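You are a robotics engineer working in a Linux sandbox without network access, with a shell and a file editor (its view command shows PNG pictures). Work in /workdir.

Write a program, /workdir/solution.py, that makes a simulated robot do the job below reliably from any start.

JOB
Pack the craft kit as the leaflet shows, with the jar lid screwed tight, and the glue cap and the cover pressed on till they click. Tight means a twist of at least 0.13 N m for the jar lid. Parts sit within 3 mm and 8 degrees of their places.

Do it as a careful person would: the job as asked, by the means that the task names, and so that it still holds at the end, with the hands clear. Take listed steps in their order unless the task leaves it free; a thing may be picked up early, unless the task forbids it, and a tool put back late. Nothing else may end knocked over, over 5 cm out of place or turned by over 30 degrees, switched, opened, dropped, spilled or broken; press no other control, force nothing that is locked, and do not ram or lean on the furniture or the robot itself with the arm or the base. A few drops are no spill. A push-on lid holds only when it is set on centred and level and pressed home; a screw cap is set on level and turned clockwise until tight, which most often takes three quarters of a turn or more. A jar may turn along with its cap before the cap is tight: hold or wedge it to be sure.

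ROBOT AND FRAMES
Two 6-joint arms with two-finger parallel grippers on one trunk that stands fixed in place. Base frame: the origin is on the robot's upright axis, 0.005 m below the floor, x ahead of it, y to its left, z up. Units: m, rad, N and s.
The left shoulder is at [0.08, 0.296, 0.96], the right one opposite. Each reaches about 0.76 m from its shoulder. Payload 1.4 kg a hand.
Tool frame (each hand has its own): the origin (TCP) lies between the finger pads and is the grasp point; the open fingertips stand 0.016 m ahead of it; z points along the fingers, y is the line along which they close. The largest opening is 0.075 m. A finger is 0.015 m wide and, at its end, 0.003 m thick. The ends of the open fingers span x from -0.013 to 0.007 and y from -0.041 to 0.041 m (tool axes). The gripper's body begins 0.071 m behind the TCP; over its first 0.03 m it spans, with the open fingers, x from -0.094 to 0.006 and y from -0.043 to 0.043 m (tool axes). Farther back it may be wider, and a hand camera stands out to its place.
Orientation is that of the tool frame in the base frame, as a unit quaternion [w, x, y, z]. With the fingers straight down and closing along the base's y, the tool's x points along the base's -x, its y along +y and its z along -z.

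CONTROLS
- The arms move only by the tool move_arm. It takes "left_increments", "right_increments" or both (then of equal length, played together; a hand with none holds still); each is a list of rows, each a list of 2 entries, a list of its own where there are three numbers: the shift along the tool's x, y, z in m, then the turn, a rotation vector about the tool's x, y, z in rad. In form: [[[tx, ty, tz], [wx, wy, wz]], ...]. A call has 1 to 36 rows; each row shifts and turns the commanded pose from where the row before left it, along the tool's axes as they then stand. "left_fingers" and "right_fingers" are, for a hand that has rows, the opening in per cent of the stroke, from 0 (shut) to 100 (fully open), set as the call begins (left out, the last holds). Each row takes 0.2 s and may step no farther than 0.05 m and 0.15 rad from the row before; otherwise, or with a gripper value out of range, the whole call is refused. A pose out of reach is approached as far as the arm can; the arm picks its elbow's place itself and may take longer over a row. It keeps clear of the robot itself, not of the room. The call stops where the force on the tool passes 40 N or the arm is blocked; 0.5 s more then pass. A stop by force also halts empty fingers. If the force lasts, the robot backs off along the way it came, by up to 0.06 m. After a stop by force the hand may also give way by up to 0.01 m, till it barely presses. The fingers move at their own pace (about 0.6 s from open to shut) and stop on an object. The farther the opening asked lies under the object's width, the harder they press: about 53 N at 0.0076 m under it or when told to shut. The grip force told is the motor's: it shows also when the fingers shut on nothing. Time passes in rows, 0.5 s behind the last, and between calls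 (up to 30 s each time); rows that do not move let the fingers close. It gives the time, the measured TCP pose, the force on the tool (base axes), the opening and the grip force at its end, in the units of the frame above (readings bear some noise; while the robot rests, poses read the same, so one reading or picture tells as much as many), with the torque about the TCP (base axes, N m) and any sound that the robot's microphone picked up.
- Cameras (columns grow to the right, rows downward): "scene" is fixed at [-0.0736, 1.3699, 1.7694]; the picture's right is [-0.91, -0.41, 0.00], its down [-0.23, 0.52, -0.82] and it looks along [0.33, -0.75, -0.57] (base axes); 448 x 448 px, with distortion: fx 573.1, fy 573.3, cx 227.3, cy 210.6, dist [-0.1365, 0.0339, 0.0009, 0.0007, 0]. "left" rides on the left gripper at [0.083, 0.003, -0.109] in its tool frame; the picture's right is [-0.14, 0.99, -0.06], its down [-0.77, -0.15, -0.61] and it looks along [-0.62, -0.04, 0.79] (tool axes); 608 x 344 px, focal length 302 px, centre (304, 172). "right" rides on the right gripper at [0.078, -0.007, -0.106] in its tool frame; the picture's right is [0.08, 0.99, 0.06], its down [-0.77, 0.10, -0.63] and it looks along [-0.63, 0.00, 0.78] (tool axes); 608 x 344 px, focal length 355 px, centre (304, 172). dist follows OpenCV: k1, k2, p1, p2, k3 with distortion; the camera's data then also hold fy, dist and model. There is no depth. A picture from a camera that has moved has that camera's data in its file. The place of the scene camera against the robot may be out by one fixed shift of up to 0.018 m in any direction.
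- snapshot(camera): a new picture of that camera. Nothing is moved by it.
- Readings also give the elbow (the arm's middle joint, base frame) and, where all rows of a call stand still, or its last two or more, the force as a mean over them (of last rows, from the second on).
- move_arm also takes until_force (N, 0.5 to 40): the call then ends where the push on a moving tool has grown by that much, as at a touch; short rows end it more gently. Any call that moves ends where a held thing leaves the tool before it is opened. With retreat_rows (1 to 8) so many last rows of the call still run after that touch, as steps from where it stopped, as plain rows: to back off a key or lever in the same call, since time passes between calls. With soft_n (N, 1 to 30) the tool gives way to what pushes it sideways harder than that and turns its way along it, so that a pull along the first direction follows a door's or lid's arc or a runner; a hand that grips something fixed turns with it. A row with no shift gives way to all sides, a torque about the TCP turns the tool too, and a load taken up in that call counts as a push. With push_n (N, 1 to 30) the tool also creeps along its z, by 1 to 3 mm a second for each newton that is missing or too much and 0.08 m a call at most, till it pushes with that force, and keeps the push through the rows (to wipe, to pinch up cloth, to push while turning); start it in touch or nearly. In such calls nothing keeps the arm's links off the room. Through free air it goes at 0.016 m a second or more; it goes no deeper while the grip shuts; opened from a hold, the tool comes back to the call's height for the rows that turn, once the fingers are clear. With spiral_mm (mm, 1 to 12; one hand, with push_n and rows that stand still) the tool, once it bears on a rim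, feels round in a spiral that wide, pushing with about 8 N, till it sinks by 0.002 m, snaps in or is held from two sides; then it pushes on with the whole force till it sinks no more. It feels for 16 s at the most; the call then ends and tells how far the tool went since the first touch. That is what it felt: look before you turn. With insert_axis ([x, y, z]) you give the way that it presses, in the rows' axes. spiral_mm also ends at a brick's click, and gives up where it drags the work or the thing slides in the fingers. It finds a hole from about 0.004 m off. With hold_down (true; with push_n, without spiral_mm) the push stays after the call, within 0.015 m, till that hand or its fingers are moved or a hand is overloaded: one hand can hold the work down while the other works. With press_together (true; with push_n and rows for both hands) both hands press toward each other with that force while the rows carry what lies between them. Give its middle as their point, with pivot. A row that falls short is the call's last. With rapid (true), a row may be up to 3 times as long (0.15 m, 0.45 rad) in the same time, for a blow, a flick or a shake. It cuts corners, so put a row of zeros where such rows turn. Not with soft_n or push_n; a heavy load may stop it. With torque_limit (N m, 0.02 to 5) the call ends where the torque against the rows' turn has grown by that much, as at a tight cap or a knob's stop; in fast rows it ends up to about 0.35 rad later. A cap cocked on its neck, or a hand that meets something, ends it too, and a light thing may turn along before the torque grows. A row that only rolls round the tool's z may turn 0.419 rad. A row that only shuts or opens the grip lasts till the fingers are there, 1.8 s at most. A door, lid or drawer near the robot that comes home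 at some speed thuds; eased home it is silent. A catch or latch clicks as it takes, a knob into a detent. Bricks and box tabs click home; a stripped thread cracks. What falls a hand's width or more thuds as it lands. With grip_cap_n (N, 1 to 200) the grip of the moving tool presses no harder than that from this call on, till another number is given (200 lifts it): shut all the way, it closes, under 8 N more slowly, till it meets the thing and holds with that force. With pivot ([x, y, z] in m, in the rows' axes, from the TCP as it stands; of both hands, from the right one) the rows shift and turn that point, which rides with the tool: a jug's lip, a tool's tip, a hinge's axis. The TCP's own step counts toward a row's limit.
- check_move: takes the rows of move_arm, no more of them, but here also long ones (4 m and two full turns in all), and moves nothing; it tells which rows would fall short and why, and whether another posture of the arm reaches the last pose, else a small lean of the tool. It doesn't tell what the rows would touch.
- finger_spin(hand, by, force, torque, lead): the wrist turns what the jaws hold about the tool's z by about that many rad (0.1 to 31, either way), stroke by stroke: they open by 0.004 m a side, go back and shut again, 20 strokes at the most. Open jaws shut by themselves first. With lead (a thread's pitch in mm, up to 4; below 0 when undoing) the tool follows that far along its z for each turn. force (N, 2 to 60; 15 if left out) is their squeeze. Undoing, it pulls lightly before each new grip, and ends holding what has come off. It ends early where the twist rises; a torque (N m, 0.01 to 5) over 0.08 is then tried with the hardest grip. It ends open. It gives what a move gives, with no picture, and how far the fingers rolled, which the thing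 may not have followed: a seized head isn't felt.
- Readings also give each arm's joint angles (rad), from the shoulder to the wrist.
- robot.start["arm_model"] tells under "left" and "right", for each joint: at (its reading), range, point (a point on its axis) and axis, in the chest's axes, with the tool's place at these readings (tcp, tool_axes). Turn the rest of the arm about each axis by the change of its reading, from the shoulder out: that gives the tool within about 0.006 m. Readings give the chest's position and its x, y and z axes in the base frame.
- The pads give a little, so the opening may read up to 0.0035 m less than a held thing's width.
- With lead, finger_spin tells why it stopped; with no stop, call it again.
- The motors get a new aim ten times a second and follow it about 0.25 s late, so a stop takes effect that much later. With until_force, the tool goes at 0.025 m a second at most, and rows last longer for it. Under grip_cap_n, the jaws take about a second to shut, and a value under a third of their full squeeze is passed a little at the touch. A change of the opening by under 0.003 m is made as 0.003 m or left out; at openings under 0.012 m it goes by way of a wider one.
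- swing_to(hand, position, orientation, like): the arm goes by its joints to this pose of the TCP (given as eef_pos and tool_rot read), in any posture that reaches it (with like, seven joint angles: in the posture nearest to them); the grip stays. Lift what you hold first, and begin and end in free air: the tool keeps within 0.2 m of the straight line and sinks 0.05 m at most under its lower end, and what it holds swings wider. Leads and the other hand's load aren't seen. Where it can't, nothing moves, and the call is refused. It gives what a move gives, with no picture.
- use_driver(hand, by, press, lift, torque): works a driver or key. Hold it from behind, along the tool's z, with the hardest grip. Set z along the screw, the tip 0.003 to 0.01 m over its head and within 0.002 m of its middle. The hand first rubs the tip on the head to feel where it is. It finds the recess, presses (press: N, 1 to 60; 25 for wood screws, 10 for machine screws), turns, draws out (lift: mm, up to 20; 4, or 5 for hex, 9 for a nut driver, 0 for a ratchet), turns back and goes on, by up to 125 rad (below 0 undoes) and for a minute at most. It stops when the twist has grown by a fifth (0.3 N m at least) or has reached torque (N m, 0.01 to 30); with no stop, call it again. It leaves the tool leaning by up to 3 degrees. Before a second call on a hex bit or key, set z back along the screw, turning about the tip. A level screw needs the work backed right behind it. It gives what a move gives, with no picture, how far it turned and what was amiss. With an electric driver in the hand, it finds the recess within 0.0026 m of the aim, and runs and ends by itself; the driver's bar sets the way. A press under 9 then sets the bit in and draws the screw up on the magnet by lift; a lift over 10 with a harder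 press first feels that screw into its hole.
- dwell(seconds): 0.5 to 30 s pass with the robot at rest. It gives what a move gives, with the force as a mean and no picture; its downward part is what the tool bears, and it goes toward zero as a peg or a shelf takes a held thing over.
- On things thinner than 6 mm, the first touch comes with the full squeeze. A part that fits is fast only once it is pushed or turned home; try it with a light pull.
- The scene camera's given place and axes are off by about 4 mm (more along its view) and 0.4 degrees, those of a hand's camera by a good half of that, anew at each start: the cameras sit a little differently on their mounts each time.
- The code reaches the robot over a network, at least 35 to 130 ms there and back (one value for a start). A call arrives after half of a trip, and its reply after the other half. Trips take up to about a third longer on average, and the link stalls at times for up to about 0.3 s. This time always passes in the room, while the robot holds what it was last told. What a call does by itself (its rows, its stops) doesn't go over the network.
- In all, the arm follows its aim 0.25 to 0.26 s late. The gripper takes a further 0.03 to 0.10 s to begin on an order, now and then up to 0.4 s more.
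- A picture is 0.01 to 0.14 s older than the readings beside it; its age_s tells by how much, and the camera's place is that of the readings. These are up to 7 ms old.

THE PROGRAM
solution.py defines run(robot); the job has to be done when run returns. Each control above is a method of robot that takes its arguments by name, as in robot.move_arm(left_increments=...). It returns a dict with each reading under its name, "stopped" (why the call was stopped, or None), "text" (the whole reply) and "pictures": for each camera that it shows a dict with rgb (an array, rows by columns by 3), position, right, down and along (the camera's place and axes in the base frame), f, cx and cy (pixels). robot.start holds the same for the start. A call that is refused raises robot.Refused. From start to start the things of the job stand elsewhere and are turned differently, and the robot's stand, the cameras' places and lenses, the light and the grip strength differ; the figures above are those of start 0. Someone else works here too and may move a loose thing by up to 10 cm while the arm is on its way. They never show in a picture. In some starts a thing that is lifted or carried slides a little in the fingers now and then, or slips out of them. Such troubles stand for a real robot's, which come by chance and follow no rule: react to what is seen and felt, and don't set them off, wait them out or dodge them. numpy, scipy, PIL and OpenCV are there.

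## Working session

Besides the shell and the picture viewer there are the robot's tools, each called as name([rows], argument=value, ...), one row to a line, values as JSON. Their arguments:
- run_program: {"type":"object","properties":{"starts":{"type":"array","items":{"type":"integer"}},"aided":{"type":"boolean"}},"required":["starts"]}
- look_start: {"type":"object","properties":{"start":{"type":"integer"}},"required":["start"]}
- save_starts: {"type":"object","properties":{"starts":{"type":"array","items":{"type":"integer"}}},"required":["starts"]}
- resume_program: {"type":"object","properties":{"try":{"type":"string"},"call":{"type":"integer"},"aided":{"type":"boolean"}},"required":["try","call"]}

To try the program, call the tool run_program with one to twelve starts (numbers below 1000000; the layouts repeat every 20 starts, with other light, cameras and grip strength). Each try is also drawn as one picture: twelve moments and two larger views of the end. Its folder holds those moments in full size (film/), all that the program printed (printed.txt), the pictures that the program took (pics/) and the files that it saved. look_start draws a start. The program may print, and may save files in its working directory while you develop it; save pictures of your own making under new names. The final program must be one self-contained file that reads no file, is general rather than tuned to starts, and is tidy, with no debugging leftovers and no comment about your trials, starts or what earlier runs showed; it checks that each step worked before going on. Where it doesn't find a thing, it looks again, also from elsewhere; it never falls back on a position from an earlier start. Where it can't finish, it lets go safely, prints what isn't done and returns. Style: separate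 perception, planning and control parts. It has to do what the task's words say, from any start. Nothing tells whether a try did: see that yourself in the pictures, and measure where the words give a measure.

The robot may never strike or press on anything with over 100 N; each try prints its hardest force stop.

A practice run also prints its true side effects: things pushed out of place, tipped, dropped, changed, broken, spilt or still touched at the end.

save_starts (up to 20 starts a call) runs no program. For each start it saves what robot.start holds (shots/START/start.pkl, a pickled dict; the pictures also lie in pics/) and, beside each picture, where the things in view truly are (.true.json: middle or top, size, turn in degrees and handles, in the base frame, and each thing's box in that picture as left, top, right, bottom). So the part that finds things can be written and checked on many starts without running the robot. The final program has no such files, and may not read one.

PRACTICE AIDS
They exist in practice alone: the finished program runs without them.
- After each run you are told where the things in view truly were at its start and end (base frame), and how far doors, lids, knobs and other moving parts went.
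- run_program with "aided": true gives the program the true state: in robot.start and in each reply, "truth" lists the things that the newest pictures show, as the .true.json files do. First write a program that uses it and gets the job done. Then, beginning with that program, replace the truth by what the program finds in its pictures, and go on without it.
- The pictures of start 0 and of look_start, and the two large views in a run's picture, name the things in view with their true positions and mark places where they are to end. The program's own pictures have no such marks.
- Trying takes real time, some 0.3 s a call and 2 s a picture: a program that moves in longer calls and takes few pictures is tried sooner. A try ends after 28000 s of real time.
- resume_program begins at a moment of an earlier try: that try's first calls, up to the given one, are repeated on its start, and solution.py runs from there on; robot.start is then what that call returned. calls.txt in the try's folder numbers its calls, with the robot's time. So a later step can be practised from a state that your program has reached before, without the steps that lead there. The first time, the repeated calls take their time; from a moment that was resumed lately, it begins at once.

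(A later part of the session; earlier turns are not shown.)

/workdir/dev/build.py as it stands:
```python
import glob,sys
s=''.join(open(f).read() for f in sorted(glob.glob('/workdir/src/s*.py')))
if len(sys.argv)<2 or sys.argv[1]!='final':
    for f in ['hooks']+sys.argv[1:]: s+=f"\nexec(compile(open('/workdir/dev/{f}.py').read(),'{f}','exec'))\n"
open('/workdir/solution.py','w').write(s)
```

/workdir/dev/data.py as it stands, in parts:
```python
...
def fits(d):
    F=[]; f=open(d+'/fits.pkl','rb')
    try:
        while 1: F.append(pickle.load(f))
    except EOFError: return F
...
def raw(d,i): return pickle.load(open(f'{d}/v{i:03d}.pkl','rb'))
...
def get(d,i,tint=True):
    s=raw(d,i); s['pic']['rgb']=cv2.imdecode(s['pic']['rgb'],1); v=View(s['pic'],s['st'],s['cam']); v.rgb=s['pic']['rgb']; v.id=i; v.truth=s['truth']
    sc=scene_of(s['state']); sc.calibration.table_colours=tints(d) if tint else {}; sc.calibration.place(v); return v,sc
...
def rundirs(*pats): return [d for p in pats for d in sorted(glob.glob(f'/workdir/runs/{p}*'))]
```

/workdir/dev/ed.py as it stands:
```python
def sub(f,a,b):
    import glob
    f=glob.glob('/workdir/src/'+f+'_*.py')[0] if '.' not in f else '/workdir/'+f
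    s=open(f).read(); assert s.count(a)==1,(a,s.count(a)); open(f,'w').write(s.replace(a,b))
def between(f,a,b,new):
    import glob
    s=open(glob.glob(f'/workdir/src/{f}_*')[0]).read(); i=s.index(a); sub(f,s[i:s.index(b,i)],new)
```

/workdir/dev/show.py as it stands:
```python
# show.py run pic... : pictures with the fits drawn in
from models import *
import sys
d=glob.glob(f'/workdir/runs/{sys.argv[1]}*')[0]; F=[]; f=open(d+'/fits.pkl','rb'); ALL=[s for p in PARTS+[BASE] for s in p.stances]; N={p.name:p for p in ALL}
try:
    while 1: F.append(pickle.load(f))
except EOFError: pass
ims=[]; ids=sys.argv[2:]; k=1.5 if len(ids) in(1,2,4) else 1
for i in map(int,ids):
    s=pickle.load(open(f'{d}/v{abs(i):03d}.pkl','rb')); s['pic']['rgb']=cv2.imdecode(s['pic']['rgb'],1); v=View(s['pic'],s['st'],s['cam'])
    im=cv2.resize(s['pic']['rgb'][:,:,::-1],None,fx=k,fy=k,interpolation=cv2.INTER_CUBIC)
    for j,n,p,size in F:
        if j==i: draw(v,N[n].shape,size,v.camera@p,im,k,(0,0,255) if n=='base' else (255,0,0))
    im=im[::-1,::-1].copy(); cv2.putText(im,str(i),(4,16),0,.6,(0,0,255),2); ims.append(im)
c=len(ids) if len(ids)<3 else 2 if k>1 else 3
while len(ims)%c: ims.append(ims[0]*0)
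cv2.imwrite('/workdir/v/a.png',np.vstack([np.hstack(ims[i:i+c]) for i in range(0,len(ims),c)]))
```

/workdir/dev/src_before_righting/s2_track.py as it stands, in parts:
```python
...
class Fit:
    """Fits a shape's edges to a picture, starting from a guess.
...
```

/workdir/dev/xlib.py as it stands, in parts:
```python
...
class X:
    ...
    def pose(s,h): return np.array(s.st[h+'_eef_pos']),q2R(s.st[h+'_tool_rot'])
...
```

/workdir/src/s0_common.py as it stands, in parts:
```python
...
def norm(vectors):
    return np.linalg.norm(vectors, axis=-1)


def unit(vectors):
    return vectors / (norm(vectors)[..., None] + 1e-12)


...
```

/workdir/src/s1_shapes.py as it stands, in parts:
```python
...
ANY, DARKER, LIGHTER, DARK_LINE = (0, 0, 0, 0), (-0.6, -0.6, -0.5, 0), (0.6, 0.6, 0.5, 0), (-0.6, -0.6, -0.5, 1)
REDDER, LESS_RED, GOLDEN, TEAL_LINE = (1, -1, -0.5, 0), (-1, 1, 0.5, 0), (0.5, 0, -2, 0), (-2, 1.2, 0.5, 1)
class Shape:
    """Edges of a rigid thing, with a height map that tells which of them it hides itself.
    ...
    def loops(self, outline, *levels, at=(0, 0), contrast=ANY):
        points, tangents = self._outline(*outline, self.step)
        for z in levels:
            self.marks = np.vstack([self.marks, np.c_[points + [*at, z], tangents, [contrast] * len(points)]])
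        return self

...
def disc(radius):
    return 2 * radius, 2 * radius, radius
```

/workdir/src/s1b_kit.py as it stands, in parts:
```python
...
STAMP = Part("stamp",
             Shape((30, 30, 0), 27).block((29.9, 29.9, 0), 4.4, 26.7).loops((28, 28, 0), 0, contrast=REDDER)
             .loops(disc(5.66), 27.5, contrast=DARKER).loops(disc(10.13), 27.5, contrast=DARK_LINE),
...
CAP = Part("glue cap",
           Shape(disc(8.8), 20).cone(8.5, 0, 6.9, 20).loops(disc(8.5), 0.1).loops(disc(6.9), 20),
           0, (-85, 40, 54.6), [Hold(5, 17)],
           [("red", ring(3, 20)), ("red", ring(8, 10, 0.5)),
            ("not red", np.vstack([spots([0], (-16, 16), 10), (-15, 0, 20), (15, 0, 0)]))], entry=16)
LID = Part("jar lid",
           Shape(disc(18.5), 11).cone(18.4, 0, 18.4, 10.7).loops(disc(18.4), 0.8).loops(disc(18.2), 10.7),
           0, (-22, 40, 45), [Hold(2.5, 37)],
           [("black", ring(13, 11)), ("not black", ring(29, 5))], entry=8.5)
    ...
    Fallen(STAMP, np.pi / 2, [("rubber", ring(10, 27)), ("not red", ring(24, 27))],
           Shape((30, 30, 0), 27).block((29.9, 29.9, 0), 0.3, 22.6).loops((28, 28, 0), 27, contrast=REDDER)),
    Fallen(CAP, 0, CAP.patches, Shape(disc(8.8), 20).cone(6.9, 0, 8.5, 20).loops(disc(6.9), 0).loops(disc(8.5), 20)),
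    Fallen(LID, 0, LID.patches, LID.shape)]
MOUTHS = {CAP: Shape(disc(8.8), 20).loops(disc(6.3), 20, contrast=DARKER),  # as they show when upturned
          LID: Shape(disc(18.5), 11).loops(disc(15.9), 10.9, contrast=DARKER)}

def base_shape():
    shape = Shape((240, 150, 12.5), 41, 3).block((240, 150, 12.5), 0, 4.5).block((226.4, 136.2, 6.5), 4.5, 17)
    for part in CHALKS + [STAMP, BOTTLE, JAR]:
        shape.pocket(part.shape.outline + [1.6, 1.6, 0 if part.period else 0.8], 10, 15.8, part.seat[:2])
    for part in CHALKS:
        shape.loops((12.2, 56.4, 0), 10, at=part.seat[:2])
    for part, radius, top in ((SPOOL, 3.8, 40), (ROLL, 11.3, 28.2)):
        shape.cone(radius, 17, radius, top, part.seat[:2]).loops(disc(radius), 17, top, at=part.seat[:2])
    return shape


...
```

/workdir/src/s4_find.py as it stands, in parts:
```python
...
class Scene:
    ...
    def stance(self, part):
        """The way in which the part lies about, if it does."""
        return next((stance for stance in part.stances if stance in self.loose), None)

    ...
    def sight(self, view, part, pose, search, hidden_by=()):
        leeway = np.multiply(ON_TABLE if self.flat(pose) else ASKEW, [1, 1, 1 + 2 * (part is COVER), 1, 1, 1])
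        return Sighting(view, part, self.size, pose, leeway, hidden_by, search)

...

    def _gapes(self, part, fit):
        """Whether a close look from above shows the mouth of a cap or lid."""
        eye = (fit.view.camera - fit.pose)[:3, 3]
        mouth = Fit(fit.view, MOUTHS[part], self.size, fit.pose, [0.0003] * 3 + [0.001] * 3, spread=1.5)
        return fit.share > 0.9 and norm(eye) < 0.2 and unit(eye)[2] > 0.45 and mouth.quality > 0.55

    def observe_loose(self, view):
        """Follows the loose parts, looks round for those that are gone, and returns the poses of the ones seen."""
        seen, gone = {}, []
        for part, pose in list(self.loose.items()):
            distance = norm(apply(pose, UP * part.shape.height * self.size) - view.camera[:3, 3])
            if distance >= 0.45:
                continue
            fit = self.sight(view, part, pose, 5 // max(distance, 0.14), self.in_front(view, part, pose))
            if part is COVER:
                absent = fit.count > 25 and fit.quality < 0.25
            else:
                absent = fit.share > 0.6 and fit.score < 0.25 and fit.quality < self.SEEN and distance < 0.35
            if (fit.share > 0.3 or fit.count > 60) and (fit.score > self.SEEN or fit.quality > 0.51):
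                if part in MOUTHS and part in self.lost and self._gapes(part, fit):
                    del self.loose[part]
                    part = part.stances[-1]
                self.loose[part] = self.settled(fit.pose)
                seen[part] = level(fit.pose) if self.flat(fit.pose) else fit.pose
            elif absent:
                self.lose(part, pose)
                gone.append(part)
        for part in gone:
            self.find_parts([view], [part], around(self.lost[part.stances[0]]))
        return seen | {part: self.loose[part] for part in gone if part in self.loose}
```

```bash
cd /workdir && grep -E "TIPPED" runs/056_start*/log.txt | cut -c6-; grep -E "^MOVE.*lying stamp|fit.* lying stamp|SETB" runs/056_start234/log.txt | grep -B2 SETB | grep -v "^--\|SETB" | cut -c1-110 | head -22; grep -E "^MOVE.*lying glit|fit.* lying glit|SETB" runs/056_start238/log.txt | grep -B2 "SETB.*jar" | grep -v "^--\|SETB" | cut -c1-110 | head -24
```

```text
056_start234/log.txt:TIPPED lying stamp True True
056_start234/log.txt:TIPPED lying glitter jar True True
056_start234/log.txt:TIPPED lying glue cap True True
056_start234/log.txt:TIPPED lying jar lid False False
056_start234/log.txt:TIPPED upturned stamp False False
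056_start234/log.txt:TIPPED upturned glue cap True True
056_start234/log.txt:TIPPED upturned jar lid False False
056_start234/log.txt:ALLTIPPED 237
056_start237/log.txt:TIPPED lying stamp True True
056_start237/log.txt:TIPPED lying glitter jar True True
056_start237/log.txt:TIPPED lying glue cap True True
056_start237/log.txt:TIPPED lying jar lid True False
056_start237/log.txt:TIPPED upturned stamp False False
056_start237/log.txt:TIPPED upturned glue cap True False
056_start237/log.txt:TIPPED upturned jar lid False False
056_start237/log.txt:ALLTIPPED 146
056_start238/log.txt:TIPPED lying stamp True True
056_start238/log.txt:TIPPED lying glitter jar True True
056_start238/log.txt:TIPPED lying glue cap True True
056_start238/log.txt:TIPPED lying jar lid True True
056_start238/log.txt:TIPPED upturned stamp True True
056_start238/log.txt:TIPPED upturned glue cap True True
056_start238/log.txt:TIPPED upturned jar lid True True
056_start238/log.txt:ALLTIPPED 217
MOVE @428 lying stamp relay right lean0 w30 cost2.1 [ 473.1 -225. ] [ 450. -125.] cpu152
    fit 155 lying stamp q0.37 c0.27 sh1.00 n183 [ 1.2 -0.9  0.2  0.1 -0.2 -1.8]
MOVE @437 lying stamp relay right lean27 w30 cost2.5 [ 474.1 -224.6] [ 450. -125.] cpu159
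    fit 158 lying stamp q0.41 c0.87 sh1.00 n180 [ 2.1 -0.7 -0.9  0.1 -0.2 -1.1]
MOVE @445 lying stamp relay right lean0 w30 cost2.7 [ 474.  -225.6] [ 450. -125.] cpu166
    fit 161 lying stamp q0.36 c0.39 sh1.00 n177 [ 0.5 -0.5  0.4  0.  -0.2 -0.9]
MOVE @453 lying stamp relay right lean27 w30 cost3.1 [ 474.1 -225.2] [ 450. -125.] cpu172
    fit 164 lying stamp q0.41 c0.87 sh1.00 n203 [ 0.6  0.1 -0.2  0.1 -0.2 -2.9]
MOVE @461 lying stamp relay right lean0 w30 cost3.3 [ 473.6 -224.4] [ 450. -125.] cpu178
    fit 167 lying stamp q0.36 c0.24 sh1.00 n175 [ 0.4 -1.   0.8  0.1 -0.2 -1.3]
MOVE @469 lying stamp relay right lean27 w30 cost3.7 [ 473.4 -224.9] [ 450. -125.] cpu186
    fit 170 lying stamp q0.40 c0.83 sh1.00 n203 [ 0.9 -0.9 -0.3  0.  -0.2 -2.8]
MOVE @477 lying stamp relay right lean0 w30 cost3.9 [ 474.1 -224.8] [ 450. -125.] cpu192
    fit 173 lying stamp q0.37 c0.31 sh1.00 n178 [ 0.4 -0.5  0.7  0.1 -0.2 -1.7]
MOVE @485 lying stamp relay right lean27 w30 cost4.3 [ 474.  -224.4] [ 450. -125.] cpu199
    fit 176 lying stamp q0.42 c0.89 sh1.00 n203 [ 1.4 -1.  -0.4  0.  -0.2 -2.4]
MOVE @493 lying stamp relay right lean0 w30 cost4.5 [ 473.7 -224.6] [ 450. -125.] cpu205
    fit 179 lying stamp q0.36 c0.31 sh1.00 n183 [ 0.6 -1.4  0.7  0.1 -0.1 -2.1]
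MOVE @501 lying stamp relay right lean27 w30 cost4.9 [ 474.  -225.1] [ 450. -125.] cpu212
    fit 182 lying stamp q0.42 c0.89 sh1.00 n203 [ 0.4 -0.4 -0.2  0.1 -0.2 -2.8]
    fit 90 lying glitter jar q0.51 c0.39 sh0.45 n120 [ 0.7 -0.8  0.5  0.   0.  -1.4]
    fit 95 lying glitter jar q0.46 c0.96 sh0.93 n244 [ 0.9 -1.2 -1.3 -0.2 -0.2 -1.9]
MOVE @656 lying glitter jar relay left lean7 w36 cost2.9 [320.7 304. ] [425. 275.] cpu197
    fit 228 lying glitter jar q0.17 c0.04 sh0.97 n250 [22.8  2.3  1.7 -0.   0.   5.2]
MOVE @660 lying glitter jar relay left lean44 w36 cost5.4 [382.  359.5] [425. 225.] cpu201
    fit 229 lying glitter jar q0.39 c0.15 sh1.00 n238 [-3.2 -2.9 -0.5 -0.1  0.2 -0.7]
MOVE @668 lying glitter jar relay left lean44 w36 cost5.8 [380.7 357.6] [425. 225.] cpu210
    fit 232 lying glitter jar q0.41 c0.15 sh1.00 n239 [-2.8 -0.4 -0.  -0.1  0.1  0.6]
MOVE @676 lying glitter jar relay left lean44 w36 cost6.3 [380.2 356.5] [425. 225.] cpu219
    fit 235 lying glitter jar q0.42 c0.17 sh1.00 n239 [-2.4  0.7 -0.1 -0.1  0.1 -0.8]
MOVE @684 lying glitter jar relay left lean44 w36 cost6.9 [380.3 357. ] [425. 225.] cpu228
    fit 238 lying glitter jar q0.44 c0.17 sh1.00 n236 [-2.8 -0.  -0.1 -0.1  0.1 -0. ]
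    fit 241 lying glitter jar q0.49 c0.62 sh1.00 n256 [-0.6  0.5 -0.4  0.  -0.  -0. ]
    fit 242 lying glitter jar q0.47 c0.45 sh1.00 n259 [ 0.5 -0.5 -0.9  0.  -0.  -0.6]
MOVE @702 lying glitter jar relay left lean44 w36 cost7.6 [380.8 357.9] [425. 225.] cpu244
    fit 245 lying glitter jar q0.40 c0.14 sh1.00 n237 [-2.7  0.1 -0.5 -0.1  0.1 -0.1]
    fit 248 lying glitter jar q0.51 c0.54 sh1.00 n257 [-0.2  1.7 -0.2  0.  -0.   0.1]
    fit 249 lying glitter jar q0.49 c0.45 sh1.00 n260 [ 0.3  0.2 -0.7  0.  -0.  -0.5]
MOVE @720 lying glitter jar relay left lean44 w36 cost8.1 [380.7 356.7] [425. 225.] cpu259
    fit 252 lying glitter jar q0.42 c0.17 sh1.00 n235 [-2.8  0.2 -0.2 -0.2  0.2  0.2]
MOVE @728 lying glitter jar relay left lean14 w36 cost8.1 [379.9 356.8] [425. 275.] cpu268
    fit 255 lying glitter jar q0.47 c0.62 sh1.00 n256 [-0.2  0.9 -0.4  0.  -0.   0.3]
```

```bash
cd /workdir/dev && python show.py 056_start234 155 158 && cp ../v/a.png ../v/b.png && python show.py 056_start238 229 242 && python -c "
import cv2,numpy as np
a,b=[cv2.imread(f'/workdir/v/{n}.png') for n in 'ab']
cv2.imwrite('/workdir/v/a.png',np.vstack([b,a]))"
```

```text
(no output)
```

View /workdir/v/a.png

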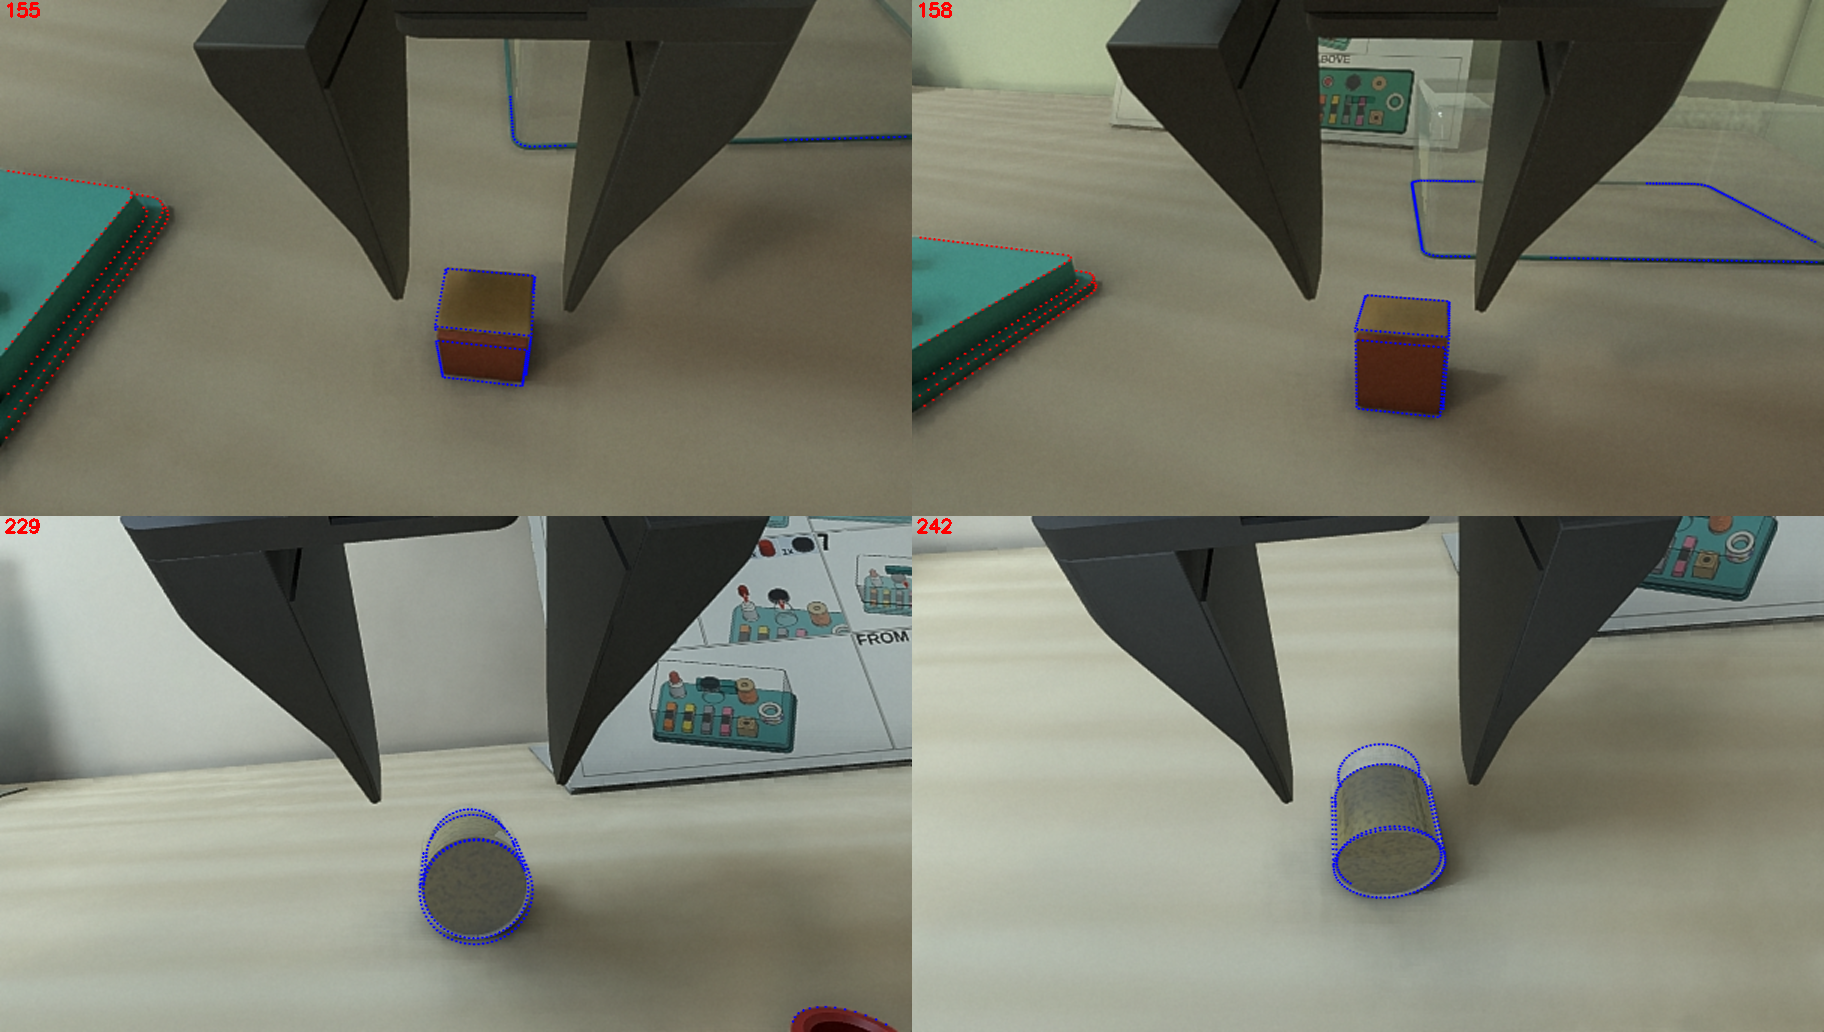

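```bash
cd /workdir/dev && cat > e_.py <<'EOF'
from ed import *
sub('s1b','.loops((28, 28, 0), 0, contrast=REDDER)','.loops((28, 28, 0), 0)')
sub('s1b','.loops((28, 28, 0), 27, contrast=REDDER)','.loops((28, 28, 0), 27)')
sub('s4','''            if (fit.share > 0.3 or fit.count > 60) and (fit.score > self.SEEN or fit.quality > 0.51):
''','''            enough = 0.33 if self._overlooked(part, pose) else 0.51
            if (fit.share > 0.3 or fit.count > 60) and (fit.score > self.SEEN or fit.quality > enough):
''')
sub('s4','''    def _gapes(self''','''    def _overlooked(self, part, pose):
        """Whether the part was missed at this place before and turned out to be there, so that it shows faintly."""
        return part.stances[0] in self.lost and norm((self.lost[part.stances[0]] - pose[:3, 3])[:2]) < 0.008

    def _gapes(self''')
EOF
python e_.py; cat x_res.py; cat > t_.py <<'EOF'
from data import *
import os,multiprocessing as mp
np.set_printoptions(precision=2,suppress=True,linewidth=200)
HS=[Shape(disc(8.8),20).loops(disc(r),20,contrast=DARKER) for r in(5.3,5.8,6.3)]
def one(d):
    out=[]
    for i in sorted({f[0] for f in fits(d) if f[1] in('glue cap','upturned glue cap') and norm(f[2][:3,3])<0.24}):
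        s=raw(d,i)
        if s['state']['held']: continue
        try: v,sc=get(d,i)
        except Exception: continue
        st=sc.stance(CAP)
        if st is None or st is CAP.stances[1]: continue
        f=sc.sight(v,CAP,sc.loose[st],20); g=sc.sight(v,CAP.stances[2],sc.loose[st],20)
        el=unit(v.camera[:3,3]-f.pose[:3,3])[2]
        if f.share<0.9 or f.quality<0.35 or el<0.45: continue
        out.append((d[-12:],i,[t['tilt'] for t in v.truth or [] if t['name']=='bottle cap'],el,f.quality,g.quality,*[Fit(v,h,sc.size,f.pose,[3e-4]*3+[1e-3]*3,spread=1.5).quality for h in HS]))
    return out
with mp.Pool(2) as P: R=sum(P.map(one,[d for d in rundirs('04','05') if os.path.exists(d+'/fits.pkl')]),[])
print(len(R))
U=[r for r in R if r[2] and r[2][0]>150]; S=[r for r in R if r[2] and r[2][0]<20]
for r in U+[('',)*9]*0+sorted(S,key=lambda r:-r[8])[:8]: print(*r[:3],np.array(r[3:]))
print(np.percentile([r[4]-r[5] for r in S],[0,5,50]))
EOF
python t_.py
```

```text
def MAIN(P):
    import glob
    run_,call=open('/workdir/dev/resume.txt').read().split()
    restore(P,pickle.load(open(glob.glob(f'/workdir/runs/{run_}*')[0]+f'/state_{call}.pkl','rb'))); _H['n']=int(call)
    P.begin=lambda:None; P.pack()
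281
056_start234 116 [180] [0.88 0.55 0.72 0.32 0.32 0.37]
056_start234 120 [180] [0.68 0.54 0.78 0.29 0.36 0.38]
056_start234 121 [180] [0.66 0.55 0.77 0.32 0.38 0.4 ]
056_start234 146 [180] [0.65 0.44 0.69 0.34 0.35 0.42]
056_start234 147 [180] [0.63 0.44 0.67 0.35 0.36 0.41]
056_start238 211 [180] [0.65 0.55 0.77 0.41 0.39 0.44]
056_start238 212 [180] [0.65 0.54 0.76 0.39 0.4  0.44]
056_start238 228 [180] [0.84 0.52 0.76 0.42 0.33 0.45]
040_start170 27 [0] [0.72 0.8  0.5  0.24 0.44 0.64]
053_start224 64 [0] [0.67 0.79 0.59 0.44 0.55 0.56]
042_start176 121 [0] [0.53 0.75 0.58 0.42 0.47 0.56]
042_start181 135 [0] [0.8  0.76 0.63 0.34 0.39 0.56]
056_start238 33 [0] [0.47 0.78 0.53 0.46 0.53 0.56]
040_start167 122 [0] [0.74 0.72 0.54 0.39 0.4  0.55]
046_start214 125 [0] [0.79 0.73 0.62 0.28 0.44 0.55]
042_start172 29 [0] [0.71 0.77 0.6  0.35 0.44 0.55]
[-0.24  0.05  0.13]
```

```bash
cd /workdir/dev && grep -h "FIND.*upturned glue" ../runs/056_start*/log.txt; cat > e_.py <<'EOF'
from ed import *
between('s1b','MOUTHS = {','\n\ndef base_shape','''LID_MOUTH = Shape(disc(18.5), 11).loops(disc(15.9), 10.9, contrast=DARKER)  # all that tells an upturned lid
''')
between('s4','    def _gapes(self','    def observe_loose','''    def _gapes(self, fit):
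        """Whether this fit of the lid is close and steep enough to show its mouth, and does."""
        eye = (fit.view.camera - fit.pose)[:3, 3]
        mouth = Fit(fit.view, LID_MOUTH, self.size, fit.pose, [0.0003] * 3 + [0.001] * 3, spread=1.5)
        return fit.share > 0.9 and norm(eye) < 0.2 and unit(eye)[2] > 0.45 and mouth.quality > 0.55

''')
sub('s4','if part in MOUTHS and part in self.lost and self._gapes(part, fit):','if part is LID and part in self.lost and self._gapes(fit):')
EOF
python e_.py; grep -n "def restore" -A8 hooks.py; echo 056_start238 656 > resume.txt; python build.py x_res
```

```text
 FIND {'glue cap': None, 'lying glue cap': None, 'upturned glue cap': [376.0, 126.0]}
 FIND {'upturned glue cap': None}
 FIND {'glue cap': None, 'lying glue cap': [260.0, 58.0], 'upturned glue cap': None}
 FIND {'glue cap': None, 'lying glue cap': None, 'upturned glue cap': [348.0, 250.0]}
72:def restore(P,st):
73-    N={p.name:p for p in ALL}; C=P.calibration; sc=P.scene
74-    C.state,C.covariance,C.mounts=st['state'].copy(),st['cov'].copy(),st['mounts']; sc.loose={N[n]:x for n,x in st['loose'].items()}; sc.seated={N[n]:(st['seated'][n] if isinstance(st['seated'],dict) else N[n].seat) for n in st['seated']}; sc.base_found=True
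75-    C.table_colours={h:(t if t[0]>5 else (np.exp(t[2])-8)*np.exp([t[0],0,t[1]])/np.exp([t[0],0,t[1]]).mean()) for h,t in (st.get('tt') or dict.fromkeys(HANDS,np.array([0.07,-0.18,5.0]))).items()}
76-    sc.fast={N[n] for n in st.get('fast',['glue cap'])}; sc.held=N.get(st['held']); sc.in_hand=st['in_hand']; P.space.footprints=st['foot']; P.space.learn(); P.working=st['working']
77-def MAIN(P): P.pack()
78-def run(robot):
79-    _H.update(n=0,pic=0,f=None,depth=0); P=_H['P']=Packer(_R(robot))
80-    try: MAIN(P)
```

resume_program(try="056_start238", call=656, aided=true)

```text
start 238: the program ran to its end; ended at 1806 s after 374 calls; force stops 0; side effects: none; picture: runs/057_start238/film.png
truly, at the start (base frame, m): kit base middle [0.495, 0.14, 0.764], turned -37.0 degrees; chalk pastel middle [0.691, 0.133, 0.752], turned 119.0 degrees; chalk pastel middle [0.515, -0.231, 0.752], turned -118.0 degrees; chalk pastel middle [0.71, 0.017, 0.752], turned 36.0 degrees; chalk pastel middle [0.546, -0.111, 0.752], turned -164.0 degrees; glue bottle middle [0.352, 0.333, 0.774], turned -147.0 degrees; glitter jar middle [0.401, 0.057, 0.765], turned -148.0 degrees; yarn spool middle [0.456, -0.136, 0.765], turned -21.0 degrees; sticker roll middle [0.276, 0.159, 0.754], turned -147.0 degrees; stamp block middle [0.387, -0.032, 0.758], turned -8.0 degrees; bottle cap middle [0.274, 0.329, 0.754], turned -119.0 degrees; jar lid middle [0.18, 0.225, 0.75], turned -131.0 degrees; kit cover middle [0.747, -0.151, 0.794], turned -171.0 degrees
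truly, at the end (base frame, m): kit base middle [0.396, 0.03, 0.764], turned -51.0 degrees; chalk pastel middle [0.32, 0.083, 0.761], turned 129.0 degrees; chalk pastel middle [0.341, 0.058, 0.761], turned -51.0 degrees; chalk pastel middle [0.361, 0.033, 0.761], turned 129.0 degrees; chalk pastel middle [0.381, 0.009, 0.761], turned -50.0 degrees; glue bottle middle [0.374, 0.119, 0.783], turned 133.0 degrees; glitter jar middle [0.413, 0.071, 0.775], turned 73.0 degrees; yarn spool middle [0.452, 0.025, 0.782], turned -2.0 degrees; sticker roll middle [0.448, -0.034, 0.771], turned -141.0 degrees; stamp block middle [0.394, -0.029, 0.767], turned 39.0 degrees; bottle cap middle [0.374, 0.119, 0.808], turned 131.0 degrees; jar lid middle [0.413, 0.071, 0.794], turned 43.0 degrees; kit cover middle [0.396, 0.03, 0.799], turned -51.0 degrees; saturn ball middle [0.099, 0.548, 0.774], turned -52.0 degrees; venus ball middle [0.039, 0.511, 0.77], turned -44.0 degrees
the lying glitter jar isn't where it was
the lying glitter jar isn't where it was
```

```bash
cd /workdir/dev && cp -r ../src src_057 && python build.py
```

```text
(no output)
```

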